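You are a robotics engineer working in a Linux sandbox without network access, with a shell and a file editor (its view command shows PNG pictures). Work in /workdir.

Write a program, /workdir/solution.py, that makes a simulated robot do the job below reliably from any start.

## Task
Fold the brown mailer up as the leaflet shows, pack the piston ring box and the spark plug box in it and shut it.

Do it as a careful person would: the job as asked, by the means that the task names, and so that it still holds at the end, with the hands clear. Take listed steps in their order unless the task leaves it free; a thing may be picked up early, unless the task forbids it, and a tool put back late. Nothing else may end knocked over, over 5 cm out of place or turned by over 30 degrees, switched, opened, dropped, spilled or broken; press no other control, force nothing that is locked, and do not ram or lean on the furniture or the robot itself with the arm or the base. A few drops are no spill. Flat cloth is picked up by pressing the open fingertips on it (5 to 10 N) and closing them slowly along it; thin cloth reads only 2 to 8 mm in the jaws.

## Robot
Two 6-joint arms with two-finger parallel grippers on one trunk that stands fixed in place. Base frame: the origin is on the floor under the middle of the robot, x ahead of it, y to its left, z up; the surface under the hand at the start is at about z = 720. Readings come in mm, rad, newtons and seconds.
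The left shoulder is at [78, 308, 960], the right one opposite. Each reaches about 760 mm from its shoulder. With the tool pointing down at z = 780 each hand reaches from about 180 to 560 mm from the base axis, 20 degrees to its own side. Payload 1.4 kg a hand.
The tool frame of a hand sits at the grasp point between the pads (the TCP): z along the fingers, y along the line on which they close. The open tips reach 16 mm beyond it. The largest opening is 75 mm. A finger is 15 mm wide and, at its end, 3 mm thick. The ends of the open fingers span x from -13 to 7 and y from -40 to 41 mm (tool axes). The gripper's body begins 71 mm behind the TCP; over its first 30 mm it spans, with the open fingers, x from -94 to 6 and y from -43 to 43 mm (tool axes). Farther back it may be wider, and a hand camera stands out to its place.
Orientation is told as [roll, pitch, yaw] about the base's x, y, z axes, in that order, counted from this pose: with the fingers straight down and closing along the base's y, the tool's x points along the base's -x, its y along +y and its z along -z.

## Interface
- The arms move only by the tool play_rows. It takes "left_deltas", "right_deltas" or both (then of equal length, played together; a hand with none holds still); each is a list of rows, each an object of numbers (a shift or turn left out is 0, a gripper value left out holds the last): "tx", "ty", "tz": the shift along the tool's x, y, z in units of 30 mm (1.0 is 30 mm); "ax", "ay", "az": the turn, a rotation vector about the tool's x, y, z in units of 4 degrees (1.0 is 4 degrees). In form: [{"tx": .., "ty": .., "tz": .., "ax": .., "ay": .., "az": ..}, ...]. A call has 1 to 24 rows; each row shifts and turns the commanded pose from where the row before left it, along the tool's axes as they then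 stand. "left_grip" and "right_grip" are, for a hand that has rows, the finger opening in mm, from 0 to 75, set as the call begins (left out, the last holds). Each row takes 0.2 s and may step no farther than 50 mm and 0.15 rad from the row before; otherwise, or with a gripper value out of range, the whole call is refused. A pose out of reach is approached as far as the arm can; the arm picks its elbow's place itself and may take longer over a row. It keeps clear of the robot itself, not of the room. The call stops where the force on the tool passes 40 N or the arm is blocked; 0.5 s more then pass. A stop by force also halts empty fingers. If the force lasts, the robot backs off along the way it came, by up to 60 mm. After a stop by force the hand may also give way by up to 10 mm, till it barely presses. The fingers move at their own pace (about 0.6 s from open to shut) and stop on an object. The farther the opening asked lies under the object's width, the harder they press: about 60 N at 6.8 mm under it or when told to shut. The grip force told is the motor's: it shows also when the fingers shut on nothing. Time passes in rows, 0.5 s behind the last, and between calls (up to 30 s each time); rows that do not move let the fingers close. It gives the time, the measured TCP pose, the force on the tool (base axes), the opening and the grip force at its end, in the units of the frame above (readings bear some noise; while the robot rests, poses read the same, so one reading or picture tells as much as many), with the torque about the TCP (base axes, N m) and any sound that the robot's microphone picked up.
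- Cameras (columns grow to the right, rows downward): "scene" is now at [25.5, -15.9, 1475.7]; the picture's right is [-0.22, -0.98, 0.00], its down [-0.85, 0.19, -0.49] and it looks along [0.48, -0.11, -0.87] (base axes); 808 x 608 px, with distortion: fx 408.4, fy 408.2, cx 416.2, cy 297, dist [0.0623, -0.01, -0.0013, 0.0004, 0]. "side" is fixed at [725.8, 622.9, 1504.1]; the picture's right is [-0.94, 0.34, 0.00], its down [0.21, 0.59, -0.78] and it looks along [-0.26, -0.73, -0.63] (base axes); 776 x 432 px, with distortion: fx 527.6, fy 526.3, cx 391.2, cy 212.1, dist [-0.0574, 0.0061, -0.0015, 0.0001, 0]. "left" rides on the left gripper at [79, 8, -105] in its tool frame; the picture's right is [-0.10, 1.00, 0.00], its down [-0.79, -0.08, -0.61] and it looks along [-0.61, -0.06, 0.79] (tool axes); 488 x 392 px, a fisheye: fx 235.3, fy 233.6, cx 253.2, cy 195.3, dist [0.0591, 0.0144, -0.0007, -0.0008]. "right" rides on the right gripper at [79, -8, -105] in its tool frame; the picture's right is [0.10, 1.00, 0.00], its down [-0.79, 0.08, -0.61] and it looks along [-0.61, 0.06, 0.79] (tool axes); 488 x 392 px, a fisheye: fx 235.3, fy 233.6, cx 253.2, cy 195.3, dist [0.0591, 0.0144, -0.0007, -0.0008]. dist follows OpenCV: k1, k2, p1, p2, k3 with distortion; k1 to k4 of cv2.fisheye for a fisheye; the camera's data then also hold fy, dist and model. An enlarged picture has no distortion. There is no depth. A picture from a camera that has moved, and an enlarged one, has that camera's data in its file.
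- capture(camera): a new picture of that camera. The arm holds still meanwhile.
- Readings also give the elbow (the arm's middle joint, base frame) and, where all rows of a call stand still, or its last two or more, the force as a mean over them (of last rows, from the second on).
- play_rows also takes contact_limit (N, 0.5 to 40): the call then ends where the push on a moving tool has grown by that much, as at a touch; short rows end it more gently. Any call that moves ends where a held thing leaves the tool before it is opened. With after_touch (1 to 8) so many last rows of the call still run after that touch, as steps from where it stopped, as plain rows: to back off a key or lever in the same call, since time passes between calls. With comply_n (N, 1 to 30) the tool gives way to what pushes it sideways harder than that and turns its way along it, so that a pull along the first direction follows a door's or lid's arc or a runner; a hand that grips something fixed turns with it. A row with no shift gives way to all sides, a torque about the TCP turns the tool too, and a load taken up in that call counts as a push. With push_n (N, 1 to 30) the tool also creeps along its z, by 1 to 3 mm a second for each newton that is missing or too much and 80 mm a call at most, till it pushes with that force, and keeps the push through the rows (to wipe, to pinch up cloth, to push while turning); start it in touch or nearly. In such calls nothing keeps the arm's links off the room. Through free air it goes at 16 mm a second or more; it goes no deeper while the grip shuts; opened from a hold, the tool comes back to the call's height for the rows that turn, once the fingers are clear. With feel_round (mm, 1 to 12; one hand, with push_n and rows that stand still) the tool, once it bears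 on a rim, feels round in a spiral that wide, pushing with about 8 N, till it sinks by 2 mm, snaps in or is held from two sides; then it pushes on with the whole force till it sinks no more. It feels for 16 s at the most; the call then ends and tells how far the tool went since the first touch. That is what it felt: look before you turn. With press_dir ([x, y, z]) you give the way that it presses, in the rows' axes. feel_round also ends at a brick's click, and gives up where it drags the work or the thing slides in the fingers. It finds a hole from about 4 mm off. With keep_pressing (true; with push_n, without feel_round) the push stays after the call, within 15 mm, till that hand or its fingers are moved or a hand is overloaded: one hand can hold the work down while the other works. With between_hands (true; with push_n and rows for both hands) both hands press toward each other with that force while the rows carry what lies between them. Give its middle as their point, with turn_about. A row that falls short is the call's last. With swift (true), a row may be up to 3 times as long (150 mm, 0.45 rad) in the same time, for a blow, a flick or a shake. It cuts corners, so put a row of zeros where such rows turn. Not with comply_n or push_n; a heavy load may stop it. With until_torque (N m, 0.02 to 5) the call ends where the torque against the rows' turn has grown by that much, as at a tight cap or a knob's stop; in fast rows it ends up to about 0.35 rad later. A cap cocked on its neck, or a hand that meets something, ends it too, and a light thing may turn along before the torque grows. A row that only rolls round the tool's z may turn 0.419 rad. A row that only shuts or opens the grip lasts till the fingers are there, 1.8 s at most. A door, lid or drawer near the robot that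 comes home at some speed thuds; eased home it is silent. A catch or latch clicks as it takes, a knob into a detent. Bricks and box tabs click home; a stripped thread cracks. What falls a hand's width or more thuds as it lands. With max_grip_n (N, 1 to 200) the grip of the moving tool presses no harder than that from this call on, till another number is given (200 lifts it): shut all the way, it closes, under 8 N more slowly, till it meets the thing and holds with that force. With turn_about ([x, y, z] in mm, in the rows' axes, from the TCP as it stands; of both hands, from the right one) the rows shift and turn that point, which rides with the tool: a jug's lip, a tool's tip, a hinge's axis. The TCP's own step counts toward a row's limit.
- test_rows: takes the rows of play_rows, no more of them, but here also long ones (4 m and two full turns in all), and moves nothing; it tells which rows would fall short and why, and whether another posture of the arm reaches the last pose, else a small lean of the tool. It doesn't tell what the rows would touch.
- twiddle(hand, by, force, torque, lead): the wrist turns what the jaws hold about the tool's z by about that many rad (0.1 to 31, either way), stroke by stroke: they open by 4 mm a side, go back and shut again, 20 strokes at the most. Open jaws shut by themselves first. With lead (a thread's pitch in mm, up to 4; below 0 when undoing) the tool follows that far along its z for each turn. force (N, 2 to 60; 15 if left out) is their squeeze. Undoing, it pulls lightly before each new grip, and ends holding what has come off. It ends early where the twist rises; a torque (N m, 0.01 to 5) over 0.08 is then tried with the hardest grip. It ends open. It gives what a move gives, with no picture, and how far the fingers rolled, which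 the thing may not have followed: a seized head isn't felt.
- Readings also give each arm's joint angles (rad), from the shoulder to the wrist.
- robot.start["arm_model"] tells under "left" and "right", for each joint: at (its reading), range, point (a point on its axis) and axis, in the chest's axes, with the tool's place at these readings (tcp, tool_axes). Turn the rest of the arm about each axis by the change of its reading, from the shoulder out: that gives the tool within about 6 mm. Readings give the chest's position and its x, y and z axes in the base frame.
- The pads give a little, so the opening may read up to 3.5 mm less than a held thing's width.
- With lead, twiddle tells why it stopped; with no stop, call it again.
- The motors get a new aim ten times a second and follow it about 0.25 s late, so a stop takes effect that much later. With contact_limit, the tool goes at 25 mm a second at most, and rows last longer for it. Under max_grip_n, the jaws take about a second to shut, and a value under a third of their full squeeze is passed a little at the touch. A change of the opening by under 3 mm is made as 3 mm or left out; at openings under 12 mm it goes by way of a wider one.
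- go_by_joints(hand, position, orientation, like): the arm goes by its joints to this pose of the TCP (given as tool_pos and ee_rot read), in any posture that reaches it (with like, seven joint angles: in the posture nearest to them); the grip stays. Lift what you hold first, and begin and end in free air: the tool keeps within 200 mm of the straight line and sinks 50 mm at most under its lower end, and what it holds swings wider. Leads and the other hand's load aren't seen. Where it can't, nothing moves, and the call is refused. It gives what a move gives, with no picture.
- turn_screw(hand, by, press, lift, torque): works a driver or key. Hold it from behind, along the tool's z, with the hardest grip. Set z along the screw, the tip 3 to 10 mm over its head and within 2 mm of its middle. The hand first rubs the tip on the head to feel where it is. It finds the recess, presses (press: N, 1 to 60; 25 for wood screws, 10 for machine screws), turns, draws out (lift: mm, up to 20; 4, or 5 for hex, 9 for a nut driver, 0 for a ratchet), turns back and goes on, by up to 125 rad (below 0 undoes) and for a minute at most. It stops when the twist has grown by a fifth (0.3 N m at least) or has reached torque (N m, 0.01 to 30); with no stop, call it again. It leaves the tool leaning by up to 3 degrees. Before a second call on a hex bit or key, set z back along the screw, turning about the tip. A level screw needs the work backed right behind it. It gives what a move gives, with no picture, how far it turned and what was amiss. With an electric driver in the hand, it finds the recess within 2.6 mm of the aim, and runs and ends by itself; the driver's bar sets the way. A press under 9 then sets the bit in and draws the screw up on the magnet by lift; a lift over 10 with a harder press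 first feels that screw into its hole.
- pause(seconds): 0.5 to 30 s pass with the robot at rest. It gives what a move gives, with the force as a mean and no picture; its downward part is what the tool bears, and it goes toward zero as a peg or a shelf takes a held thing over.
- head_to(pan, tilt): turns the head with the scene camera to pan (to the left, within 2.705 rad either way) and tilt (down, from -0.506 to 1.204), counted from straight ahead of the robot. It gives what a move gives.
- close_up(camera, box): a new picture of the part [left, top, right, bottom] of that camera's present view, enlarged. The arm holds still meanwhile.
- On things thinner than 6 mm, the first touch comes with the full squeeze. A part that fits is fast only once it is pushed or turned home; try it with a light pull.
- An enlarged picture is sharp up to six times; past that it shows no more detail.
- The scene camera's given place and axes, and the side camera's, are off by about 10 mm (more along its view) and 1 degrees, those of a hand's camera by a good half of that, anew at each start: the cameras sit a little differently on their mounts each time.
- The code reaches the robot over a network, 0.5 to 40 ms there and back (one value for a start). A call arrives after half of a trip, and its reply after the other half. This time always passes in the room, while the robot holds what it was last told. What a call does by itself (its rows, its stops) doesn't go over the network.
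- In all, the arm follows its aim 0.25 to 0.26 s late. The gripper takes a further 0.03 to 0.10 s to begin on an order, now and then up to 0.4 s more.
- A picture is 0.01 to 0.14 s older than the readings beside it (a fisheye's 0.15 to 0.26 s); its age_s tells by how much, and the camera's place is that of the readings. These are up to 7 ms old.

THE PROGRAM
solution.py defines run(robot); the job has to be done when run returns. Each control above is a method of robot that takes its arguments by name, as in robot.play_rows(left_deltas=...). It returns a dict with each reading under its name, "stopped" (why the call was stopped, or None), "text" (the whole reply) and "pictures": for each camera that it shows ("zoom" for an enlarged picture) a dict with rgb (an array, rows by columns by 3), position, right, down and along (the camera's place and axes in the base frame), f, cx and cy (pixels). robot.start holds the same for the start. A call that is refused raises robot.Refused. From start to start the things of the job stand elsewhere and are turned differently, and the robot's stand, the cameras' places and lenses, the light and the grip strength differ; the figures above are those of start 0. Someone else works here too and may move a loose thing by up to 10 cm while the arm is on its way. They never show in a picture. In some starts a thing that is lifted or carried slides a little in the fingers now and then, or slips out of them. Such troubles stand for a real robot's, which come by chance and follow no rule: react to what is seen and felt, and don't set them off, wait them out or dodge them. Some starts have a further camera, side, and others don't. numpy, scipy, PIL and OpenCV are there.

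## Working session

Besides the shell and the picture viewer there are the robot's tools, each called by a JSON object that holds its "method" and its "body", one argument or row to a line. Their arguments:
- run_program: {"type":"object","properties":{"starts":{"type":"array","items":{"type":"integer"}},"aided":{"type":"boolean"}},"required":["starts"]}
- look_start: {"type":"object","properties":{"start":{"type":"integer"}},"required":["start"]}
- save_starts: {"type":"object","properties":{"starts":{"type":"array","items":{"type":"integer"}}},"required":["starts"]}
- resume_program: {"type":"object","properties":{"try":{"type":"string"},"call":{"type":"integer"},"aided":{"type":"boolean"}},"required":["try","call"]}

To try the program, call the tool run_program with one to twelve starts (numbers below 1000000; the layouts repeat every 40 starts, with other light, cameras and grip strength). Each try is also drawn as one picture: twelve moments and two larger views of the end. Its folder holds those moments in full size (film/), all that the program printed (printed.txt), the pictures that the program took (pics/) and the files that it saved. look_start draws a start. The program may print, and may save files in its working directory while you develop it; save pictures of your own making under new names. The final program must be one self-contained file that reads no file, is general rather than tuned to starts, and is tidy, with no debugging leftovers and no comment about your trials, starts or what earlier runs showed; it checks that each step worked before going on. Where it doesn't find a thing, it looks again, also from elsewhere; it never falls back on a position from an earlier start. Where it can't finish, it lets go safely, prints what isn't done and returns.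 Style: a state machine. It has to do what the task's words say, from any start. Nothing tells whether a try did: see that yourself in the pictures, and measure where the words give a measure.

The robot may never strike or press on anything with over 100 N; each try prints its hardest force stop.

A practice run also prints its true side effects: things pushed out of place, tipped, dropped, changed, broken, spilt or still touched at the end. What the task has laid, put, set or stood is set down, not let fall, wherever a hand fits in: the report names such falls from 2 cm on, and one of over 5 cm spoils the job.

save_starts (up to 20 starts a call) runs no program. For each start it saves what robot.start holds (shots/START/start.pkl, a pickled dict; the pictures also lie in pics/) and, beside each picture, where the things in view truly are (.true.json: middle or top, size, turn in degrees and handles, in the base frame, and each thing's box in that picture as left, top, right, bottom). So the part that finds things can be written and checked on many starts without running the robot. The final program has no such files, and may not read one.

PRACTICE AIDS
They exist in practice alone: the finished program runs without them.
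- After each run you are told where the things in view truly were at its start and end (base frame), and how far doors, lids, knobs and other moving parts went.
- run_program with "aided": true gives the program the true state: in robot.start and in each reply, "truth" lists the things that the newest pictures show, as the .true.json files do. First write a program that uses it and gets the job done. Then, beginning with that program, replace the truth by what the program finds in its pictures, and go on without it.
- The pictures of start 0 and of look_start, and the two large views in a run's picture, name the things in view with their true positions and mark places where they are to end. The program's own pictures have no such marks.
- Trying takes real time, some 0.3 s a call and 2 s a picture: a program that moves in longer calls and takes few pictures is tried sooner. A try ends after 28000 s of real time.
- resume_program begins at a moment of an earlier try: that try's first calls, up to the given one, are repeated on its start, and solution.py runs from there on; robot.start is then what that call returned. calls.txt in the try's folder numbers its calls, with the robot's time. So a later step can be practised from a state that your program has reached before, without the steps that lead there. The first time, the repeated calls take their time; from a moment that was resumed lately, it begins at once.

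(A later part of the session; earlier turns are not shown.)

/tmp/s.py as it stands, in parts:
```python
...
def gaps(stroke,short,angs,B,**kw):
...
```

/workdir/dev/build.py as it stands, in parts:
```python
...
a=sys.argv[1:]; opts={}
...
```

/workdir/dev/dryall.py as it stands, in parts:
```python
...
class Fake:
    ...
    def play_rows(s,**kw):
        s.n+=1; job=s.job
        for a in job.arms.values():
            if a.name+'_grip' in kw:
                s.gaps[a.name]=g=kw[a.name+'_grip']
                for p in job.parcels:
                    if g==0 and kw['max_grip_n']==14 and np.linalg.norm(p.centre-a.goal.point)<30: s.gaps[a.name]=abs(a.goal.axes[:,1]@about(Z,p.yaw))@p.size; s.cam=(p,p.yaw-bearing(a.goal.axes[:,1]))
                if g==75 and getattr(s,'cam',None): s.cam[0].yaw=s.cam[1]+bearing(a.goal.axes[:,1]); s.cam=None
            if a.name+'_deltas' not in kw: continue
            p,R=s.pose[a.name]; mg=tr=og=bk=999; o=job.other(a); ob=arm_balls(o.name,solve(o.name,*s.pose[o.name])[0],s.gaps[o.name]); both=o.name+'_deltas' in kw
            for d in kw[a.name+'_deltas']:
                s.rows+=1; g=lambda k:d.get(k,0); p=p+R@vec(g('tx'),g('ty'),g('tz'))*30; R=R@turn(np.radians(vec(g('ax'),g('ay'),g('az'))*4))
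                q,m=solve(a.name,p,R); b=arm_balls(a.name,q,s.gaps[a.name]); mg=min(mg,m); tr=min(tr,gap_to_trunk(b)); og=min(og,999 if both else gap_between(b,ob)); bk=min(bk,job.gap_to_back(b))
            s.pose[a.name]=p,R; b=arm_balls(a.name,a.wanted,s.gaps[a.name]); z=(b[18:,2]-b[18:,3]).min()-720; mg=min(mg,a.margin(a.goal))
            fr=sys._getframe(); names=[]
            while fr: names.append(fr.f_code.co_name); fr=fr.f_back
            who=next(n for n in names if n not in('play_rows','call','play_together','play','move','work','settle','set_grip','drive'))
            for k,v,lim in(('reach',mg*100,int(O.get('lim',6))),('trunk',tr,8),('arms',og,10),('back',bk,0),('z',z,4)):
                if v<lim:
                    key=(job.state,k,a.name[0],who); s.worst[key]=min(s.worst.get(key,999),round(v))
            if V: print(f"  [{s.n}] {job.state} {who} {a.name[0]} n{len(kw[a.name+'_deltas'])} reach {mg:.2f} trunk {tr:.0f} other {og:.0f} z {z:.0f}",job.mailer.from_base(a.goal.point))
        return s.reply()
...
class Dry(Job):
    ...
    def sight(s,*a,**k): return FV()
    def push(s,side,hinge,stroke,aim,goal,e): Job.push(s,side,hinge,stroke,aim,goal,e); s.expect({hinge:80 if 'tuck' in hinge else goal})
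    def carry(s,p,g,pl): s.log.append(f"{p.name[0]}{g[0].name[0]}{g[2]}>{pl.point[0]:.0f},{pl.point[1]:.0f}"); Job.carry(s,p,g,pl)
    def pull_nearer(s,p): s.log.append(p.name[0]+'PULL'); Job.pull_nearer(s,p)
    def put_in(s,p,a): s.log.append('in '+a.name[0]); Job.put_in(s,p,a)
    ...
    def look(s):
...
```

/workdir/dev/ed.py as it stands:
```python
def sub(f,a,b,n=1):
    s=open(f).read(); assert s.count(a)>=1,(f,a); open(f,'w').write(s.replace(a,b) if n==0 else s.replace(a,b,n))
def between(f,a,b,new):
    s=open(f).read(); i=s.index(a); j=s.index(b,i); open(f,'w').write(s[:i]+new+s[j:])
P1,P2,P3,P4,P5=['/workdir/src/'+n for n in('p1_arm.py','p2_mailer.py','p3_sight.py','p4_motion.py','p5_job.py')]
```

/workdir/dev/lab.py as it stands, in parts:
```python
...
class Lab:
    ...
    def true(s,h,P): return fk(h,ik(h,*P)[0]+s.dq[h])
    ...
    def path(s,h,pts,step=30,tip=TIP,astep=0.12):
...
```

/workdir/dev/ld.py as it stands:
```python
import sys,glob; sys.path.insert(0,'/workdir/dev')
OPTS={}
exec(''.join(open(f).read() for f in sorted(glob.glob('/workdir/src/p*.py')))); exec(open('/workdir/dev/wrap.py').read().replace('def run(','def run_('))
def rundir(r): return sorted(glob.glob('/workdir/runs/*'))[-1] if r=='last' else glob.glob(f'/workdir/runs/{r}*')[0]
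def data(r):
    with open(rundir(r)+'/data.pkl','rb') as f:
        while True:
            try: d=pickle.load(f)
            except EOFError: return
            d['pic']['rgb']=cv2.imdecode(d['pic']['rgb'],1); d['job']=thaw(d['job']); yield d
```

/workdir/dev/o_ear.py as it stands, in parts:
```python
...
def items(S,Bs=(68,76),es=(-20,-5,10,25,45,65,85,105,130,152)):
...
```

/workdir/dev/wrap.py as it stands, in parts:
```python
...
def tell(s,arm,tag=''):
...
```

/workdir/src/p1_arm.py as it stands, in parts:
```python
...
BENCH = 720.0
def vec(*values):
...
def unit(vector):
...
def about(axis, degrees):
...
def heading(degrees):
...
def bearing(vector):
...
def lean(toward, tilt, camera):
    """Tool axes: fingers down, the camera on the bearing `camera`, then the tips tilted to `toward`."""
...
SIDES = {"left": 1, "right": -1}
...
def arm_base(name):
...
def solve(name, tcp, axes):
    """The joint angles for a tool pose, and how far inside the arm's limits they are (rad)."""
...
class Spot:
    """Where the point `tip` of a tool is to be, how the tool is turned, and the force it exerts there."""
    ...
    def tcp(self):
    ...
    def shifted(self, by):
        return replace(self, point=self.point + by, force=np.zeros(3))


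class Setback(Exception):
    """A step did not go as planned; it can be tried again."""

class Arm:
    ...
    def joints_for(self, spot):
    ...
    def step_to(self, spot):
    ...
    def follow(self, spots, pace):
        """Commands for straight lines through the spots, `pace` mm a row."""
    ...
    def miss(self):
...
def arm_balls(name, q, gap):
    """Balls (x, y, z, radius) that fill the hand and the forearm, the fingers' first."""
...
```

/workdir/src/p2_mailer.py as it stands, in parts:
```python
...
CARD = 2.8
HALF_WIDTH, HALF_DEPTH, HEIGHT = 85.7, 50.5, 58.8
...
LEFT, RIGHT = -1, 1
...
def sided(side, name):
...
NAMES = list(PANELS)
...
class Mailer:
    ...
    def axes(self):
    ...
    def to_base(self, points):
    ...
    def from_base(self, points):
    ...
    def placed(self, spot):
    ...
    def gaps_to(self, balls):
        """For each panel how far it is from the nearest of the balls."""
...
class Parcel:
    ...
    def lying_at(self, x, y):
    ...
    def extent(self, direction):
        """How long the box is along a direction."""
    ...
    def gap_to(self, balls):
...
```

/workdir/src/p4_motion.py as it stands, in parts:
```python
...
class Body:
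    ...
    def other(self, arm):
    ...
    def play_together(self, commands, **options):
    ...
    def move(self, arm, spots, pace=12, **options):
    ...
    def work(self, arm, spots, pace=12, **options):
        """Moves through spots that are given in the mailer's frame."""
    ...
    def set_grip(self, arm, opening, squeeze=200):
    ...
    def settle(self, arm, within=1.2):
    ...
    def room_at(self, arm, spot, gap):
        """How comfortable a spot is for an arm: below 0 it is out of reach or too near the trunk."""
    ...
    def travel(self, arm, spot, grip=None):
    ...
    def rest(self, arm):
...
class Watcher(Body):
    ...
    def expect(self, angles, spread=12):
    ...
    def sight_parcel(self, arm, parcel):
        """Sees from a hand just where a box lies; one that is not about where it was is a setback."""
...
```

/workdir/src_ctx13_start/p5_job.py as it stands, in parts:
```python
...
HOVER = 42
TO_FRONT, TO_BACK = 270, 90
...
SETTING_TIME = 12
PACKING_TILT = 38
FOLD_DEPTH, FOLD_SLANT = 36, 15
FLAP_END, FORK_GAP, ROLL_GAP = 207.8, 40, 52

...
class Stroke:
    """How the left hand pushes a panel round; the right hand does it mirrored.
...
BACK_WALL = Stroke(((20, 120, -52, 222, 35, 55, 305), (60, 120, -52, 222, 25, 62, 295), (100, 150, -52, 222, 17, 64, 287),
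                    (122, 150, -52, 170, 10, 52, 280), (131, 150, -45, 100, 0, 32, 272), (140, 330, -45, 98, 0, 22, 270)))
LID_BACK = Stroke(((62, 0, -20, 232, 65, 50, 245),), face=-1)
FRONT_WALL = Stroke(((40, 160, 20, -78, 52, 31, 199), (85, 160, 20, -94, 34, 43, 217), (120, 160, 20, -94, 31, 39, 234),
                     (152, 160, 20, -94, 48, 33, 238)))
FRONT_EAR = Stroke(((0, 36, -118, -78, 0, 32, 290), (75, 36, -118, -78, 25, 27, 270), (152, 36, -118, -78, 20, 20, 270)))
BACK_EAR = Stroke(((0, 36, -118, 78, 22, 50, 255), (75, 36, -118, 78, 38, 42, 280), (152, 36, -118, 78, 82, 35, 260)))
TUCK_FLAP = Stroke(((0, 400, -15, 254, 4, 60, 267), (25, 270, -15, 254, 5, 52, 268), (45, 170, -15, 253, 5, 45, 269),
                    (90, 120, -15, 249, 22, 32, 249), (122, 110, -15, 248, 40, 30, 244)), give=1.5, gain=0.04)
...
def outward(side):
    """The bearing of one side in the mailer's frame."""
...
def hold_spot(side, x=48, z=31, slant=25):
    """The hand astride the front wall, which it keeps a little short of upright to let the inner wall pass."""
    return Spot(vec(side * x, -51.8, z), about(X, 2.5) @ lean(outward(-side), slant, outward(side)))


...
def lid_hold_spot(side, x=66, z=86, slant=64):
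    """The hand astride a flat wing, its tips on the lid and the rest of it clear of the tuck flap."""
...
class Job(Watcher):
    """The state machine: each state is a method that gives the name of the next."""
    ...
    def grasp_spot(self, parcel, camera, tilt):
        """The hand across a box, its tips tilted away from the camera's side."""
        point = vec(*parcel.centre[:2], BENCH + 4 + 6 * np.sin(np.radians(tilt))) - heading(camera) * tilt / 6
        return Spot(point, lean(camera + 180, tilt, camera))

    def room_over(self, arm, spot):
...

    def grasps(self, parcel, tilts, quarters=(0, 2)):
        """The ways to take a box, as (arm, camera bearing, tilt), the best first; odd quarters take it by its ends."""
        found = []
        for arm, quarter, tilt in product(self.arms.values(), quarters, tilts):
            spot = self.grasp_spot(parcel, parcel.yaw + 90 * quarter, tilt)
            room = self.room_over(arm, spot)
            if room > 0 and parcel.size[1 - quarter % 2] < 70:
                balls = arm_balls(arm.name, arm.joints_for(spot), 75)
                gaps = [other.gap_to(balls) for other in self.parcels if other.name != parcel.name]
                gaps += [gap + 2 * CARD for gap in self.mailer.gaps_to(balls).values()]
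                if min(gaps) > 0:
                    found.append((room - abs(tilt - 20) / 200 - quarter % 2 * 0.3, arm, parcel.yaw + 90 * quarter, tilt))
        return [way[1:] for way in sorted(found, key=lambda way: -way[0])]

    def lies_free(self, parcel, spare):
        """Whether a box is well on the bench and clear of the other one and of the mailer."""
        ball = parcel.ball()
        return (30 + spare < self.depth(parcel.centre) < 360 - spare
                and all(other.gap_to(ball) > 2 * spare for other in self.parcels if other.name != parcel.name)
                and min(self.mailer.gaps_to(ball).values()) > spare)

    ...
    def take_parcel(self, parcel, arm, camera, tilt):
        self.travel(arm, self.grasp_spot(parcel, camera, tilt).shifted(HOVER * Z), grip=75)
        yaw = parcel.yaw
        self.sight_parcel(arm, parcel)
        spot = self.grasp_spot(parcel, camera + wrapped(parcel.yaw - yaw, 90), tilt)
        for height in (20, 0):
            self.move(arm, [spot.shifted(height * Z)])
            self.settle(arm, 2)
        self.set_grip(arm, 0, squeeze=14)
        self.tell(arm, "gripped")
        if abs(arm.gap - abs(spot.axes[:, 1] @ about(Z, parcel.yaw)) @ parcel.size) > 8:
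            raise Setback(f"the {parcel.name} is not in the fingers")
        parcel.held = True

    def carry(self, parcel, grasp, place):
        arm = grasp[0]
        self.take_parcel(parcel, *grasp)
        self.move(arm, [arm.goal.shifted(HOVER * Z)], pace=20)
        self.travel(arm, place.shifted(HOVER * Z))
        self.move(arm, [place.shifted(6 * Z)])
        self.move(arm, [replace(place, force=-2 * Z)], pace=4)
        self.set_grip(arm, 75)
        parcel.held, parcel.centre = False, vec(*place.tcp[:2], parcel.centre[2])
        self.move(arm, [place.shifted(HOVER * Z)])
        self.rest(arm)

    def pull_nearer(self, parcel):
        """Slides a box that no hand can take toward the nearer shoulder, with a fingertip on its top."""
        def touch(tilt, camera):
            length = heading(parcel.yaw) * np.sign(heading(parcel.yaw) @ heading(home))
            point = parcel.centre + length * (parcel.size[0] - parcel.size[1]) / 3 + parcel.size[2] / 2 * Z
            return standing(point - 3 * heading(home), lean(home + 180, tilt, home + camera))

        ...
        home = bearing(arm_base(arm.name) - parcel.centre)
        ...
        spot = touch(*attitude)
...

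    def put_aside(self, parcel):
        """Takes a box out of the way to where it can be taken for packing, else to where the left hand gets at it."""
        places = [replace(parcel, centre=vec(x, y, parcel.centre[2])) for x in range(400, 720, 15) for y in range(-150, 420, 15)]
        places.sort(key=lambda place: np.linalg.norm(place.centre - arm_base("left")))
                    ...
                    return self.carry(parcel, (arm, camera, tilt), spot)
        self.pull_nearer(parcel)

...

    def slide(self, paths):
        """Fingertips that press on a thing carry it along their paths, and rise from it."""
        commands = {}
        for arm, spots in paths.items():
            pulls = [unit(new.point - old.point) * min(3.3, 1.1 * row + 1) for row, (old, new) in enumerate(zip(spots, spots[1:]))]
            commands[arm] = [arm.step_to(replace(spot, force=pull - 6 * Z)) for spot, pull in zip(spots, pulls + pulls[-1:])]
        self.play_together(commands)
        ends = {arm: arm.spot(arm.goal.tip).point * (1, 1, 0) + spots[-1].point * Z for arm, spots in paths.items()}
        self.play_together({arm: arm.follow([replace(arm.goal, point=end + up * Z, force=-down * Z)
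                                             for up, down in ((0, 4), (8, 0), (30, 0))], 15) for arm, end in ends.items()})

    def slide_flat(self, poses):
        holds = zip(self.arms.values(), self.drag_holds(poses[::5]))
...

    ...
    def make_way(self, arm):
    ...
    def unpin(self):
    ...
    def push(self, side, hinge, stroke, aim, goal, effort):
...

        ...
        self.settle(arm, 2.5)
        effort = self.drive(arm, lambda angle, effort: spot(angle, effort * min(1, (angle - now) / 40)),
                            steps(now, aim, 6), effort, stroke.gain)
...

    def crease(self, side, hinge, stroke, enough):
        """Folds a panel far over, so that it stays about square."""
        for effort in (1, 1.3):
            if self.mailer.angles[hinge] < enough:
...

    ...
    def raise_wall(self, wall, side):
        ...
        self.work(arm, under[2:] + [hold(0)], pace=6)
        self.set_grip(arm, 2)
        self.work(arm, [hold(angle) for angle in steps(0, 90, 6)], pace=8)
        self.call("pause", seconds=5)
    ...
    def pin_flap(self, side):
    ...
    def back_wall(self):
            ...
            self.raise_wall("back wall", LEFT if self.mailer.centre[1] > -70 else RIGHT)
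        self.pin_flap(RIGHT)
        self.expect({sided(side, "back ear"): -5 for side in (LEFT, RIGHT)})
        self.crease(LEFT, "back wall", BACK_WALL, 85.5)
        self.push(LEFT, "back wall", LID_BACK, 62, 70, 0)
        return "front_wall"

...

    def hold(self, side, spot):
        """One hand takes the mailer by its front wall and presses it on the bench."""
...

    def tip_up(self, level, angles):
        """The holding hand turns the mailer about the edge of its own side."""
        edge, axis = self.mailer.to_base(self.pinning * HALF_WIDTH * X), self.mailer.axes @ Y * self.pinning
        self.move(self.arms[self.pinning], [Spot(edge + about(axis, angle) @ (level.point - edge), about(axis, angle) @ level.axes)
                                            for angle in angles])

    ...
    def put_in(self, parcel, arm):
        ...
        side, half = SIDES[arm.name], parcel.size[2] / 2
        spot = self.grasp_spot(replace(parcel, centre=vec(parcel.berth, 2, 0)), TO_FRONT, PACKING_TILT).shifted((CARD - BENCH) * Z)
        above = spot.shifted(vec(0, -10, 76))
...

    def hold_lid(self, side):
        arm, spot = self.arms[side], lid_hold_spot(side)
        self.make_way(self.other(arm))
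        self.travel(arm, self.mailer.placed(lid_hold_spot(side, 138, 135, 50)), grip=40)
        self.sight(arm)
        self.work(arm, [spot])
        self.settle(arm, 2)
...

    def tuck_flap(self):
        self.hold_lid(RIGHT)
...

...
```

```bash
cd /workdir; grep -h "\] hold" runs/077_start*/trace.txt runs/07[0-6]_start5/printed.txt | cut -c1-170 | head -30; grep -h "gripped" runs/077_start*/trace.txt | cut -c1-150 | head -20
```

```text
   [235] hold l goal [-49.1 -47.3  33.9] miss [-0.7 -2.1 -1.5] F [ 0.6  0.7 11.1] gap 2.6 52.1
   [311] hold l goal [-41.7 -41.3  40.1] miss [-0.3 -1.3 -1.9] F [ 1.9 -0.  11.4] gap 2.6 52.1
   [363] hold r goal [ 50.4 -54.1  31.6] miss [ 2.5 -2.1 -1.9] F [-2.2  1.1 10. ] gap 2.6 52.3
   [466] hold r goal [64.  54.3 90.9] miss [-29.   26.9  53.9] F [-0.4 -0.7  0.3] gap 0.0 16.1
   [482] hold l goal [-48.6 -52.4  31.1] miss [-1.7 -0.3 -0.2] F [ 1.8  1.4 12.3] gap 2.2 51.6
   [500] hold r goal [66.2 53.9 88.2] miss [-29.9  27.7  56.4] F [-0.2  0.5  0.6] gap 0.0 9.8
   [268] hold l goal [-45.  -48.3  33.6] miss [ 0.2 -1.5 -1.5] F [ 1.8 -1.   8.1] gap 2.7 35.4
   [320] hold r goal [ 44.5 -49.2  33.4] miss [ 1.7 -1.5 -1.6] F [-0.9  1.  11.7] gap 2.7 35.0
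   [271] hold l goal [-45.  -48.5  33.1] miss [20.2 18.9 23.3] F [ 0.2 -0.3  2.3] gap 0.0 0.1
   [310] hold l goal [-52.5 -54.5  28.9] miss [11.4 11.8 14.1] F [2.  0.9 3.2] gap 0.0 0.1
   [398] hold r goal [ 60.8  53.9 105.4] miss [-0.3 -1.  -0.4] F [ 0.8 -0.6  7.1] gap 2.4 41.9
   [400] hold r goal [ 62.7  50.8 102. ] miss [ 1.  -2.5 -2. ] F [1.6 2.1 9.7] gap 2.4 42.5
   [397] hold r goal [67.3 49.8 84.7] miss [0.2 0.4 0.3] F [0.4 0.6 4.8] gap 2.4 42.1
   [399] hold r goal [64.2 53.  88.9] miss [ 0.7 -1.8 -2.2] F [ 0.8  1.3 12.9] gap 2.4 42.3
   [399] hold r goal [64.9 50.2 87.3] miss [ 0.8 -2.3 -1.9] F [-0.1  1.7 13.4] gap 2.2 42.0
   [437] hold l goal [-37.8 -51.6  44.2] miss [ 0.2 -2.4 -2.2] F [-0.9  0.5 17.2] gap 2.7 51.0
   [25] gripped l goal [-383.2   36.2    6.1] miss [-1.1 -1.   0.1] F [-0.2  0.5  1.1] gap 54.0 14.0
   [45] gripped l goal [-241.3  182.7    8.7] miss [-0.   0.2 -0.3] F [ 0.3 -0.4  0.6] gap 23.4 12.6
   [28] gripped l goal [-340.5  -19.     6.1] miss [0.1 2.2 1.7] F [-0.2  0.3  1.7] gap 54.0 12.4
   [43] gripped l goal [-206.1  124.1    8.2] miss [-1.8 -2.  -0.1] F [-0.2  0.1  1.7] gap 23.3 12.0
   [414] gripped l goal [-379.1  152.3    7.7] miss [1.9 0.8 0.5] F [ 0.1 -0.9  1.6] gap 54.0 11.3
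   [440] gripped l goal [-279.2  195.6    7.7] miss [-0.3  0.6  1.1] F [ 0.2 -2.1  1.9] gap 23.3 12.2
   [25] gripped l goal [-342.3   -5.     6.1] miss [ 0.1  0.6 -0. ] F [-0.7  0.3  2. ] gap 54.2 13.9
   [50] gripped l goal [-241.9  132.7    8.2] miss [-0.9  0.2  0.8] F [-1.1 -1.9  0.4] gap 23.4 12.6
   [25] gripped l goal [-203.   106.7    7. ] miss [-0.4  1.7  0.8] F [-0.  -1.2  1.8] gap 54.2 12.2
   [42] gripped r goal [-163.3  260.8    8.7] miss [ 1.7 -1.3 -7.3] F [ 0.  -0.2 -0.3] gap 23.1 9.1
   [58] gripped l goal [-267.    93.3    7.7] miss [0.4 1.1 1.3] F [-0.3  0.3  1.1] gap 23.3 11.7
   [29] gripped l goal [-231.1  -79.5    7. ] miss [-0.5 -0.4  0.4] F [ 0.6 -2.6  0.2] gap 23.4 13.5
   [86] gripped r goal [-263.   116.5    8.7] miss [  6.   -4.9 -12.7] F [-1.1  0.2 -0.6] gap 0.0 0.0
   [104] gripped r goal [-264.6  117.6    8.7] miss [-0.7  1.   5.5] F [ 2.6 -1.5  0.5] gap 54.4 14.0
   [25] gripped l goal [-270.4    4.2    6.1] miss [0.8 2.  1.7] F [-1.1 -0.1  1.2] gap 23.5 12.8
   [41] gripped l goal [-196.4  123.6    7. ] miss [-0.4 -1.8  0.2] F [-0.6 -0.4  2.5] gap 54.2 13.3
   [29] gripped l goal [-254.1  135.6    7. ] miss [-0.6 -0.5  1.2] F [-0.9 -2.   1.2] gap 54.0 12.6
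   [45] gripped l goal [-206.4  240.9    8.7] miss [-0.2  0.9  1.5] F [-0.5  0.   0.3] gap 23.7 10.9
```

```bash
cd /workdir; for s in 6 14; do echo "--- $s"; grep -v "sight\|TEXT" runs/077_start$s/trace.txt | cut -c1-190 | sed -n '/== .* back_wall/,/== .* right_side/p' | head -48; done
```

```text
--- 6
== [82] back_wall 16:34:02 t=148 cpu=24
   [89] pin r goal [0.  5.  2.8] miss [ 0.1  2.6 -2.6] F [ 0.8 -2.9 26.6] gap 0.0 40.6
[100] LOOK 0.96 box 399,14,0 -91 t0 | lbe=8
[108] LOOK 0.95 box 399,14,0 -91 t0 | lbe=21
[122] LOOK 0.95 box 399,14,0 -91 t0 | B=43 lbe=22
   [128] pin r goal [190.   -0.    2.8] miss [ 0.2 -1.  -1.7] F [ 0.  -1.9 21.1] gap 65.8 0.1
   [133] pushed l goal [-45.   17.9  36.5] miss [-4.9  1.5 -7.2] F [-1.8  2.3  7.6] gap 0.0 41.3
[134] peek pushed box 399,14,0 -91 t0 | B=140 lbe=-5 rbe=-6
[137] LOOK 0.90 box 399,14,1 -91 t0 | B=86 lbe=-3 rbe=-8
   [141] pushed l goal [-45.   17.9  36.5] miss [ 1.2  9.5 -8.1] F [-1.4  5.4 10.2] gap 0.0 40.7
[142] peek pushed box 399,14,0 -91 t0 | B=144 lid=9 lbe=-13 rbe=-14
[145] LOOK 0.80 box 399,14,1 -91 t0 | B=91 lbe=-17[-4] rbe=-20[-8]
   [152] pushed l goal [-20.  127.3 165.7] miss [ 0.   3.  -0.7] F [-0.4 -1.6  0.2] gap 0.0 41.0
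[153] peek pushed box 399,14,2 -91 t0 | B=65 lbe=-17 rbe=-20
[155] LOOK 0.90 box 399,14,1 -91 t0 | B=69[68] lbe=-16[-4] rbe=-20
== [155] front_wall 16:38:07 t=300 cpu=36
   [161] pin r goal [ 0.  -5.   2.8] miss [-1.7  0.5 -1.1] F [ 0.5 -1.5 22.4] gap 0.0 40.5
[171] LOOK 0.90 box 399,14,0 -90 t0 | B=72[70] lfe=16 lbe=-16[-4] rbe=-19
[182] LOOK 0.86 box 399,14,0 -90 t0 | F=43[40] B=73[71] lfe=18 lbe=-16 rbe=-19
   [189] pin r goal [190.    0.    2.8] miss [-2.2 -1.8 -1. ] F [ 0.6 -1.2 22.1] gap 65.8 0.1
   [193] pushed l goal [ 20.  -13.5  24.4] miss [ 2.7 28.8 10.3] F [-1.5 -7.7  5.6] gap 0.0 40.5
[194] peek pushed box 411,16,2 -93 t1 | F=110 B=75 lfe=17 lbe=-16 lo=-4 rbe=-19
[197] LOOK 0.66 box 413,16,1 -93 t0 | F=63[65] B=75[70] lfe=15 rbe=-19
   [202] pushed l goal [ 20.  -13.5  24.4] miss [-0.7  0.2 -7.4] F [-3.1 -5.2  8.8] gap 0.0 40.8
[203] peek pushed box 413,16,0 -93 t0 | F=139 B=75 lfe=-3 lbe=-16 rfe=-4 rbe=-19
[206] LOOK 0.89 box 413,16,1 -93 t0 | F=85 B=75[73] lfe=-2[18] rbe=-19
== [206] left_ears 16:40:38 t=415 cpu=43
   [212] pushed l goal [-54.6 -30.   31.2] miss [0.8 2.8 2.3] F [-0.9 -0.1  0.1] gap 0.0 41.2
[213] peek pushed box 413,16,1 -93 t0 | F=77 B=75 lfe=150 lbe=-16 rbe=-19
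[216] LOOK 0.88 box 413,16,1 -93 t0 | F=76[75] lfe=90 lbe=-16 rbe=-19
   [221] pushed l goal [-53.7  36.7  33.7] miss [8.3 2.  2.3] F [-3.3 -3.9  1.2] gap 0.0 41.3
[222] peek pushed box 413,16,1 -93 t0 | F=76 B=72 lfe=90 lbe=139
[225] LOOK 0.89 box 413,16,1 -93 t0 | F=76[75] lfe=90 lbe=85 rbe=-19
== [225] right_ears 16:42:13 t=476 cpu=46
   [231] pin l goal [-190.    -0.     2.8] miss [-0.2 -2.  -3.4] F [-1.4 -2.5 24. ] gap 65.5 0.0
   [236] pushed r goal [ 54.5 -35.   34. ] miss [-1.9  3.6  1.1] F [ 2.1 -1.8  0.4] gap 0.0 40.2
[237] peek pushed box 413,16,1 -93 t0 | F=73 B=71 lfe=90 lbe=85 rfe=150 rbe=-19
[240] LOOK 0.87 box 413,16,1 -93 t0 | F=73[71] lfe=90 lbe=85 rfe=90 rbe=-19
   [249] pushed r goal [53.6 38.6 34.4] miss [-12.3 -11.5  -5. ] F [ 2.9 -0.9  2.3] gap 0.0 40.8
[250] peek pushed box 428,17,16 -89 t10 | F=73 B=64 lfe=90 lo=10 rfe=90 rbe=110 rw=104
[253] LOOK 0.35 box 428,15,1 -89 t0 | F=69[71] lfe=90 lbe=85 rfe=82[89] rbe=66[52] rw=62[1]
[253] LOOK 0.82 box 428,15,1 -89 t0 | F=69[63] lfe=90 lbe=85 rfe=82 rbe=66 rw=62[2]
   [257] pushed r goal [53.5 40.4 34.8] miss [-0.8 -4.8 -2.4] F [ 2.  -0.4  0.9] gap 0.0 40.7
[258] peek pushed box 428,15,1 -89 t0 | F=69 B=60 lfe=90 rfe=82 rbe=148 rw=64
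[261] LOOK 0.81 box 428,15,1 -89 t0 | B=69 lfe=90 lbe=85 rfe=82 rbe=89 rw=63[3]
== [261] right_side 16:44:41 t=580 cpu=54
--- 14
== [81] back_wall 16:33:26 t=141 cpu=24
   [86] pin r goal [-0.   5.   2.8] miss [0.9 1.8 0.8] F [ 0.4 -0.3 21.6] gap 0.0 36.1
[94] LOOK 0.95 box 402,9,0 -91 t0 | lbe=10
[105] LOOK 0.95 box 403,9,0 -91 t0 | lbe=26
[119] LOOK 0.95 box 402,9,0 -91 t0 | B=44 lbe=26
   [125] pin r goal [190.   -0.    2.8] miss [ 0.   0.5 -0.1] F [ 0.7 -0.3 21.2] gap 65.5 0.0
   [131] pushed l goal [-45.   17.9  36.5] miss [-2.9  0.6 -6.8] F [-0.3  3.2  6.9] gap 0.0 40.1
[132] peek pushed box 402,9,0 -91 t0 | B=139 lbe=-4 rbe=-5
[135] LOOK 0.91 box 402,9,1 -91 t0 | B=85 lbe=-3 rbe=-6
   [141] pushed l goal [-45.   17.9  36.5] miss [ 1.2 12.2 -8.1] F [-3.3  3.3 10.3] gap 0.0 40.1
[142] peek pushed box 402,9,0 -91 t0 | B=144 lid=10 lbe=-14 rbe=-14
[145] LOOK 0.88 box 402,9,1 -91 t0 | B=90 lbe=-10 rbe=-18[-7]
   [149] pushed l goal [-20.  128.8 165. ] miss [0.1 1.3 0.8] F [-0.9 -2.8  0.3] gap 0.0 40.0
[150] peek pushed box 402,9,1 -91 t0 | B=64 lbe=-10 rbe=-18
[152] LOOK 0.93 box 402,9,1 -91 t0 | B=68 lbe=-10 rbe=-18
== [152] front_wall 16:37:34 t=289 cpu=34
   [159] pin r goal [ 0.  -5.   2.8] miss [1.8 3.9 0. ] F [ 0.1  0.2 23.7] gap 0.0 37.6
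[167] LOOK 0.90 box 402,9,0 -91 t0 | B=70 lfe=5 lbe=-10 rbe=-17
[178] LOOK 0.90 box 402,9,0 -91 t0 | B=70 lfe=23 lbe=-10 rbe=-17
[191] LOOK 0.86 box 402,9,0 -91 t0 | F=46[43] B=70[69] lfe=24 lbe=-10 rbe=-17
   [198] pin r goal [190.    0.    2.8] miss [ 0.9 -2.9  0.4] F [ 0.2  1.7 19.6] gap 65.5 0.1
   [202] pushed l goal [ 20.  -13.5  24.4] miss [4.4 5.2 3.7] F [-2.3 -4.3  4. ] gap 0.0 40.1
[203] peek pushed box 441,1,2 -102 t1 | F=102 B=72 lfe=23 lbe=-10 lo=-3 rbe=-17
[206] LOOK 0.07 box 441,0,1 -102 t0 | F=59[73] B=72[69] lfe=22 rbe=-17
[206] LOOK 0.86 box 441,0,1 -102 t0 | F=59[57] B=72 lfe=22 rbe=-17
   [210] pushed l goal [ 20.  -13.5  24.4] miss [ -2.4 -13.8 -11.2] F [-1.8 -3.   4.8] gap 0.0 40.7
[211] peek pushed box 459,-7,1 -108 t0 | F=137 B=74 lbe=-10 rbe=-17
[214] LOOK 0.22 box 459,-7,1 -108 t0 | F=82[78] B=74[70] lfe=6[21] rbe=-17
[214] LOOK 0.87 box 459,-7,1 -108 t0 | F=82 B=74 lfe=6[21] rbe=-17
== [214] left_ears 16:40:31 t=417 cpu=46
Setback in left_ears: the mailer has wandered off
== [214] recover 16:40:31 t=417 cpu=46
[223] LOOK 0.91 box 454,-13,1 -109 t0 | 
== [225] park 16:40:51 t=435 cpu=48
== [225] drag 16:40:51 t=435 cpu=48
   [235] hold l goal [-49.1 -47.3  33.9] miss [-0.7 -2.1 -1.5] F [ 0.6  0.7 11.1] gap 2.6 52.1
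[236] LOOK 0.90 box 461,-11,1 -107 t0 | F=87 B=74 lfe=6 lbe=-10
[243] LOOK 0.72 box 418,20,0 -88 t0 | lfe=6
[244] LOOK 0.90 box 418,20,0 -88 t0 | lfe=6
== [244] left_ears 16:41:44 t=470 cpu=53
   [250] pin r goal [190.    0.    2.8] miss [-0.2 -0.7  0.6] F [-0.  -0.4 20.2] gap 65.1 0.0
   [256] pushed l goal [-54.6 -32.7  32.9] miss [2.8 3.3 1.7] F [-1.  -0.9  0.6] gap 0.0 40.5
[257] peek pushed box 418,20,1 -88 t0 | F=72 B=75 lfe=146 lbe=-10 rbe=-17
[260] LOOK 0.81 box 418,20,0 -88 t0 | F=72[74] lfe=88 lbe=-10 rbe=-17
   [265] pushed l goal [-53.7  36.6  33.7] miss [ 1.3 -0.   0.4] F [-1.8 -2.5  1.3] gap 0.0 40.3
[266] peek pushed box 419,20,1 -88 t0 | F=72 B=70 lfe=88 lbe=143
[269] LOOK 0.88 box 419,20,0 -88 t0 | F=72[71] lfe=88 lbe=86 rbe=-17
== [269] right_ears 16:43:23 t=542 cpu=56
```

```bash
cd /workdir; python3 - <<'E'
import sys; sys.path.insert(0,'dev')
from ed import *
sub(P5,'''        point = vec(*parcel.centre[:2], BENCH + 4 + 6 * np.sin(np.radians(tilt))) - heading(camera) * tilt / 6
''','''        point = parcel.centre + (4 + 6 * np.sin(np.radians(tilt)) - parcel.size[2] / 2) * Z - heading(camera) * tilt / 6
''')
sub(P5,"abs(arm.gap - abs(spot.axes[:, 1] @ about(Z, parcel.yaw)) @ parcel.size) > 8","abs(arm.gap - parcel.extent(spot.axes[:, 1])) > 8")
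sub(P5,"vec(*place.tcp[:2], parcel.centre[2])","parcel.lying_at(*place.tcp[:2]).centre")
sub(P5,"[replace(parcel, centre=vec(x, y, parcel.centre[2])) for x in","[parcel.lying_at(x, y) for x in")
sub(P5,"self.grasp_spot(replace(parcel, centre=vec(parcel.berth, 2, 0)), TO_FRONT, PACKING_TILT).shifted((CARD - BENCH) * Z)","self.grasp_spot(replace(parcel, centre=vec(parcel.berth, 2, CARD + half)), TO_FRONT, PACKING_TILT)")
between(P5,"    def pull_nearer(self, parcel):","    def put_aside(",'''    def shove_spot(self, parcel, shove, arm, tilt, camera):
        """The shut fingers, stretched out, just behind that face of a box from which it is shoved."""
        away, way = bearing(parcel.centre - arm_base(arm.name)), unit(shove)
        face = parcel.centre - way * parcel.extent(way) / 2 + (10 - parcel.size[2] / 2) * Z
        spots = [Spot(face - behind * way, lean(away, tilt, away + 180 + camera)) for behind in range(8, 40, 2)]
        return next((spot for spot in spots if parcel.gap_to(arm_balls(arm.name, arm.joints_for(spot), 0)) > 3), spots[-1])

    def shove_nearer(self, parcel):
        """Slides a box that no hand can take toward a shoulder."""
        def distance(shove):
            return min(np.linalg.norm(parcel.centre + shove - arm_base(name)) for name in SIDES)

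        shoves = [length * heading(parcel.yaw + 90 * quarter) for length in (80, 55, 30) for quarter in range(4)]
        shoves = [shove for shove in shoves if self.lies_free(replace(parcel, centre=parcel.centre + shove), 0)]
        attitudes = ((30, 0), (40, 0), (48, 0), (58, 55), (58, -55), (62, 82), (62, -82))
        for shove, attitude, arm in product(sorted(shoves, key=distance), attitudes, self.arms.values()):
            spot = self.shove_spot(parcel, shove, arm, *attitude)
            if all(self.can_stand(arm, spot.shifted(by), 0, parcel) for by in (0 * Z, HOVER * Z, 1.1 * shove)):
                self.travel(arm, spot.shifted(HOVER * Z), grip=0)
                self.sight_parcel(arm, parcel)
                spot = self.shove_spot(parcel, shove, arm, *attitude)
                for height in (18, 0):
                    self.move(arm, [spot.shifted(height * Z)])
                    self.settle(arm, 2)
                self.move(arm, [spot.shifted(1.1 * shove), spot.shifted(shove), spot.shifted(shove + HOVER * Z)], pace=7)
                parcel.centre = parcel.centre + shove
                return self.rest(arm)
        raise Setback(f"the {parcel.name} is out of reach")

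''')
sub(P5,"self.pull_nearer(parcel)","self.shove_nearer(parcel)")
between(P5,"    def grasps(self, parcel","    def lies_free(",'''    def can_stand(self, arm, spot, gap, parcel):
        """Whether a hand gets to a spot by a box without touching the other box or the mailer."""
        if self.room_at(arm, spot, gap) <= 0:
            return False
        balls = arm_balls(arm.name, arm.joints_for(spot), gap)
        return (all(other.gap_to(balls) > 0 for other in self.parcels if other.name != parcel.name)
                and min(self.mailer.gaps_to(balls).values()) > -2 * CARD)

    def grasps(self, parcel, tilts, quarters=(0, 2)):
        """The ways to take a box, as (arm, camera bearing, tilt), the best first; odd quarters take it by its ends."""
        found = []
        for arm, quarter, tilt in product(self.arms.values(), quarters, tilts):
            spot = self.grasp_spot(parcel, parcel.yaw + 90 * quarter, tilt)
            room = self.room_over(arm, spot)
            if room > 0 and parcel.size[1 - quarter % 2] < 70 and self.can_stand(arm, spot, 75, parcel):
                found.append((room - abs(tilt - 20) / 200 - quarter % 2 * 0.3, arm, parcel.yaw + 90 * quarter, tilt))
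        return [way[1:] for way in sorted(found, key=lambda way: -way[0])]

''')
between(P5,"    def slide(self, paths):","    def slide_flat(",'''    def slide(self, paths):
        """Fingertips that press on the blank carry it along their paths, and rise from it."""
        commands = {}
        for arm, spots in paths.items():
            pulls = [unit(new.point - old.point) * min(3.3, 1.1 * row + 1) for row, (old, new) in enumerate(zip(spots, spots[1:]))]
            commands[arm] = [arm.step_to(replace(spot, force=pull - 6 * Z)) for spot, pull in zip(spots, pulls + pulls[-1:])]
        self.play_together(commands)
        ends = {arm: arm.spot(arm.goal.tip).point * (1, 1, 0) + spots[-1].point * Z for arm, spots in paths.items()}
        self.play_together({arm: arm.follow([replace(arm.goal, point=end + up * Z, force=-down * Z)
                                             for up, down in ((0, 4), (8, 0), (30, 0))], 15) for arm, end in ends.items()})

''')
sub(P5,"self.set_grip(arm, 2)\n","self.set_grip(arm, 3.5)\n")
sub(P5,"(140, 330, -45, 98, 0, 22, 270)","(140, 375, -45, 98, 0, 22, 270)")
sub(P5,"for effort in (1, 1.3):","for effort in (1, 1.2):")
sub(P5,'BACK_WALL, 85.5)','BACK_WALL, 85)')
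sub(P5,"effort * min(1, (angle - now) / 40)","effort * min(1, abs(angle - now) / 40)")
between(P5,"BACK_EAR = Stroke","TUCK_FLAP =",'''BACK_EAR = Stroke(((-20, 36, -118, 78, 0, 62, 232), (20, 36, -118, 78, 9, 60, 242), (75, 36, -118, 78, 44, 55, 243),
                   (152, 36, -118, 78, 82, 36, 271)))
FLAT_EAR = Stroke(((0, 30, -118, -68, 200, 8, 270),), face=-1)
''')
sub(P5,'''        self.pin_flap(RIGHT)
        self.crease(LEFT, "front wall", FRONT_WALL, 77)''','''        self.pin_flap(RIGHT)
        if self.mailer.angles["front wall"] < 77 and self.mailer.angles["left front ear"] > 8:
            self.push(LEFT, "left front ear", FLAT_EAR, -6, 0, 1)
        self.crease(LEFT, "front wall", FRONT_WALL, 77)''')
between(P5,"    def hold(self, side, spot):","    def tip_up(",'''    def pinch(self, side, spot, down):
        """Shuts a hand on the card at a spot, and presses the mailer on the bench with it."""
        arm = self.arms[side]
        self.sight(arm)
        self.work(arm, [spot])
        self.settle(arm, 1.5)
        if np.linalg.norm(arm.miss()) > 8:
            raise Setback(f"the {arm.name} hand is held up")
        self.set_grip(arm, 0, squeeze=40)
        if arm.gap < 1:
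            raise Setback(f"the {arm.name} hand has shut on nothing")
        self.move(arm, [replace(arm.spot(), force=-down * Z)])
        self.tell(arm, "hold")
        self.pinning = side

    def hold(self, side, spot):
        """One hand takes the mailer by its front wall, however that leans, and sets the wall upright."""
        arm, foot = self.arms[side], vec(0, -HALF_DEPTH, CARD / 2)
        self.unpin()
        self.make_way(self.other(arm))
        slant = about(X, HELD_FRONT - self.mailer.angles["front wall"])
        leaning = Spot(foot + slant @ (spot.point - foot), slant @ spot.axes)
        self.travel(arm, self.mailer.placed(leaning.shifted(55 * slant[:, 2])), grip=36)
        self.pinch(side, leaning, 12)
        self.move(arm, [arm.goal.turned(self.mailer.to_base(foot), self.mailer.axes @ slant.T @ self.mailer.axes.T)], pace=5)
        self.expect({"front wall": HELD_FRONT}, 4)
        self.look()

''')
sub(P5,"        leaning = Spot(foot + slant @ (spot.point - foot), slant @ spot.axes)\n","        leaning = spot.turned(foot, slant)\n")
sub(P5,'''[Spot(edge + about(axis, angle) @ (level.point - edge), about(axis, angle) @ level.axes)
                                            for angle in angles])''','''[level.shifted(0 * Z).turned(edge, about(axis, angle)) for angle in angles])''')
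sub(P1,'''        return replace(self, point=self.point + by, force=np.zeros(3))
''','''        return replace(self, point=self.point + by, force=np.zeros(3))

    def turned(self, pivot, rotation):
        return replace(self, point=pivot + rotation @ (self.point - pivot), axes=rotation @ self.axes)
''')
sub(P5,"about(X, 2.5) @ lean(outward(-side), slant, outward(side)))","about(X, 90 - HELD_FRONT) @ lean(outward(-side), slant, outward(side)))")
sub(P5,"PACKING_TILT = 38\n","PACKING_TILT = 38\nHELD_FRONT = 87.5\n")
between(P5,"    def hold_lid(self, side):","    def tuck_flap(",'''    def hold_lid(self, side):
        self.make_way(self.arms[-side])
        self.travel(self.arms[side], self.mailer.placed(lid_hold_spot(side, 138, 135, 50)), grip=40)
        self.pinch(side, lid_hold_spot(side), 14)

''')
sub('dev/dryall.py',"def pull_nearer(s,p): s.log.append(p.name[0]+'PULL'); Job.pull_nearer(s,p)","def shove_nearer(s,p): c=p.centre.copy(); Job.shove_nearer(s,p); s.log.append(p.name[0]+f'SHOVE{(p.centre-c)[:2].round()}')")
sub('dev/dryall.py',"                if g==75 and","                if g==0 and kw['max_grip_n']==40: s.gaps[a.name]=2.5\n                if g==75 and")
sub('dev/dryall.py',"s.expect({hinge:80 if 'tuck' in hinge else goal})","s.expect({hinge:80 if 'tuck' in hinge else goal}); 'back ear' in hinge and s.expect({'front wall':70}); hinge=='back wall' and aim>130 and s.expect({'left back ear':-15,'right back ear':-15})")
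E
python3 dev/build.py; cd dev; (OMP_NUM_THREADS=1 python3 dryall.py 0 2 5 9 --lim 4 > /tmp/a.txt 2>&1 & OMP_NUM_THREADS=1 python3 dryall.py 3 16 12 20 --lim 4 > /tmp/b.txt 2>&1; wait); cat /tmp/a.txt /tmp/b.txt
```

```text
0 e193 [405. -15.] sSHOVE[-80.   1.] sl51>648,300 pl51>648,209 in l in l shut 1 | 295c 2359r 9s 
      left_side/roll_side l arms 7
2 e306 [400.  10.] pl20>403,376 sSHOVE[-79. -10.] sl38>511,406 in l in l shut -1 | 295c 2330r 8s 
      right_side/roll_side r arms 7; left_side/roll_side l arms 9
5 e120 [400.  10.] sl20>583,375 pl30>645,285 in l in l shut -1 | 290c 2279r 8s 
      right_ears/travel r back -1; right_ears/push r back -9; right_side/roll_side r arms 7; left_side/roll_side l arms 9
9 e188 [400. -10.] pl30>645,300 sl51>648,193 in l in l shut 1 | 290c 2287r 8s 
      right_side/roll_side r arms 9; left_side/roll_side l arms 7
3 e255 [410. -95.] sl30>645,209 pSHOVE[-48.  64.] pSHOVE[-48.  64.] pr51>511,80 pl38>646,118 in l in l shut 1 | 313c 2490r 11s 
      left_side/roll_side l arms 7
16 e139 [400.  10.] pl30>645,300 sSHOVE[-6. 80.] sl51>648,193 in l in l shut -1 | 295c 2338r 9s 
      right_side/roll_side r arms 7; left_side/roll_side l arms 9
12 e357 [415.  10.] pl20>403,376 sl51>513,407 in l in l shut -1 | 291c 2262r 8s 
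      right_side/roll_side r arms 9; shut/travel l reach 4
20 e255 [ 410. -100.] pl30>645,194 sr51>527,80 sl38>646,73 in l in l shut 1 | 302c 2352r 9s 
      back_wall/travel r back 0; left_side/roll_side l arms 8; second_wing/unpin r reach 4
```

```bash
cd /workdir/dev; cat edges.json; echo; cat > t_be.py <<'E'
from lay import *
A={**dict.fromkeys(NAMES[1:],0.),'back wall':70,'front wall':72}
for side,name in((LEFT,'left'),(RIGHT,'right')):
  for ang in(-15,0,20,50,75,110,152):
    sp=BACK_EAR.spot(side,sided(side,'back ear'),{**A,sided(side,'back ear'):ang},0,10 if ang==-15 else 0)
    m=Mailer(vec(400,10,720),-90,A); s=m.placed(sp); q,mg=solve(name,s.tcp,s.axes); b=arm_balls(name,q,0); p=m.from_base(b[:,:3])
    out=[]
    for D in(130,):
        g=np.hypot(np.maximum(D-p[:,1],0),np.maximum(p[:,2]-65,0))-b[:,3]; i=g.argmin(); out.append((i,round(g[i]),p[i].round(),b[i,3]))
    print(name,ang,round(mg,2),out,'minz',(p[18:,2]-b[18:,3]).min().round())
E
python3 t_be.py; python3 - <<'E'
import json,glob
for s in(5,6):
  for f in glob.glob(f'/workdir/shots/{s}/pics/*scene.true.json'):
    for t in json.load(open(f))['things']:
        if not t['name'].startswith('brown mailer '): print(s,{k:v for k,v in t.items() if k!='box'})
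E
```

```text
{"0": [-45.0, 193.41125496954282], "1": [-44.0, 106.71909904675363], "2": [0.0, 306.0], "3": [-45.0, 254.84628381208722], "4": [-44.5, 132.10954231176393], "5": [-43.0, 119.72229253651494], "6": [-44.0, 91.90891871631143], "7": [-45.0, 264.80822458921284], "8": [-45.5, 106.84262238577057], "9": [-45.0, 187.9173516239527], "10": [-46.0, 216.09161185853878], "11": [-45.0, 136.25335469952392], "12": [0.5, 356.56164484230203], "13": [-45.0, 155.42492757477774], "14": [-44.0, 113.52204016174107], "15": [-46.0, 155.30611904892208], "16": [-45.0, 139.46655813512035], "17": [-45.0, 145.99347006970152], "18": [-45.5, 195.911887253494], "19": [-44.0, 249.49500198004773], "20": [-46.0, 254.63146145602815], "21": [0.0, 358.0], "22": [-46.0, 192.82905891896138], "23": [-44.5, 92.76850807455719], "24": [-45.5, 147.42054504968723], "25": [-45.5, 115.68612800983931], "26": [-44.5, 254.28836051461855], "27": [-46.0, 84.35998559791184], "28": [-43.5, 89.4029331300024], "29": [-46.0, 79.80815874750033]}
left -15 0.47 [(np.int64(23), -9, array([-194.,  144.,   75.]), np.float64(19.0))] minz 20.0
left 0 0.49 [(np.int64(23), 0, array([-205.,  117.,   79.]), np.float64(19.0))] minz 26.0
left 20 0.53 [(np.int64(26), 18, array([-202.,  123.,  101.]), np.float64(19.0))] minz 33.0
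left 50 0.78 [(np.int64(26), 69, array([-190.,   70.,  130.]), np.float64(19.0))] minz 31.0
left 75 0.59 [(np.int64(5), 96, array([-126.,   23.,   91.]), np.float64(14.0))] minz 33.0
left 110 0.68 [(np.int64(5), 101, array([-96.,  19.,  96.]), np.float64(14.0))] minz 56.0
left 152 1.01 [(np.int64(5), 84, array([-66.,  36.,  94.]), np.float64(14.0))] minz 77.0
right -15 0.47 [(np.int64(21), -9, array([194., 144.,  75.]), np.float64(19.0))] minz 20.0
right 0 0.5 [(np.int64(21), 0, array([205., 117.,  79.]), np.float64(19.0))] minz 26.0
right 20 0.55 [(np.int64(24), 18, array([202., 123., 101.]), np.float64(19.0))] minz 33.0
right 50 0.78 [(np.int64(24), 69, array([190.,  70., 130.]), np.float64(19.0))] minz 31.0
right 75 0.62 [(np.int64(14), 96, array([126.,  23.,  91.]), np.float64(14.0))] minz 33.0
right 110 0.73 [(np.int64(14), 101, array([96., 19., 96.]), np.float64(14.0))] minz 56.0
right 152 1.08 [(np.int64(14), 84, array([66., 36., 94.]), np.float64(14.0))] minz 77.0
5 {'name': 'brown mailer', 'centre': [341.0, -71.0, 721.0], 'size': [171.0, 101.0, 3.0], 'yaw': -121.0, 'tilt': 0, 'foot_top_z': [720.0, 723.0]}
5 {'name': 'piston ring box', 'centre': [530.0, 145.0, 728.0], 'size': [66.0, 55.0, 16.0], 'yaw': -90.0, 'tilt': 0, 'foot_top_z': [720.0, 736.0]}
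5 {'name': 'spark plug box', 'centre': [362.0, 154.0, 730.0], 'size': [85.0, 24.0, 20.0], 'yaw': 167.0, 'tilt': 0, 'foot_top_z': [720.0, 740.0]}
5 {'name': 'lapping stick', 'centre': [350.0, -370.0, 729.0], 'size': [21.0, 21.0, 180.0], 'yaw': -127.0, 'tilt': 91, 'foot_top_z': [713.0, 744.0]}
6 {'name': 'brown mailer', 'centre': [344.0, -83.0, 721.0], 'size': [171.0, 101.0, 3.0], 'yaw': -109.0, 'tilt': 0, 'foot_top_z': [720.0, 723.0]}
6 {'name': 'piston ring box', 'centre': [524.0, 68.0, 728.0], 'size': [66.0, 55.0, 16.0], 'yaw': 103.0, 'tilt': 0, 'foot_top_z': [720.0, 736.0]}
6 {'name': 'spark plug box', 'centre': [433.0, 175.0, 730.0], 'size': [85.0, 24.0, 20.0], 'yaw': 139.0, 'tilt': 0, 'foot_top_z': [720.0, 740.0]}
6 {'name': 'lapping stick', 'centre': [350.0, -370.0, 729.0], 'size': [21.0, 21.0, 180.0], 'yaw': -127.0, 'tilt': 91, 'foot_top_z': [713.0, 744.0]}
```

```bash
cd /workdir; python3 - <<'E'
import cv2,glob,numpy as np
a=cv2.imread(glob.glob('shots/29/pics/*scene.png')[0]); f=glob.glob('shots/29/pics/*side.png') or glob.glob('shots/6/pics/*side.png') or glob.glob('shots/0/pics/*side.png'); print(f)
b=cv2.imread(f[0]); b=cv2.resize(b,(808,int(b.shape[0]*808/b.shape[1]))); cv2.imwrite('view/a.png',np.vstack([a,b]))
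E
```

```text
['shots/29/pics/000_side.png']
```

View /workdir/view/a.png

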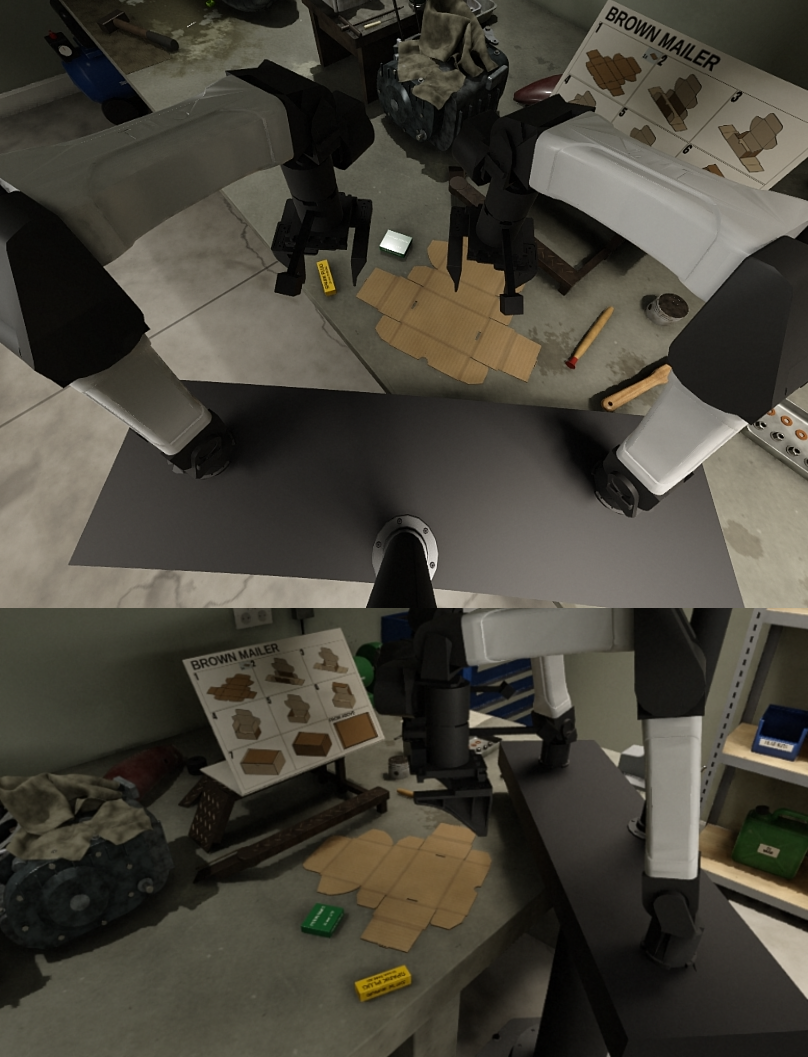

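```bash
cd /workdir
python3 dev/build.py aid --patience 2 --quiet 1
```

```text
(no output)
```

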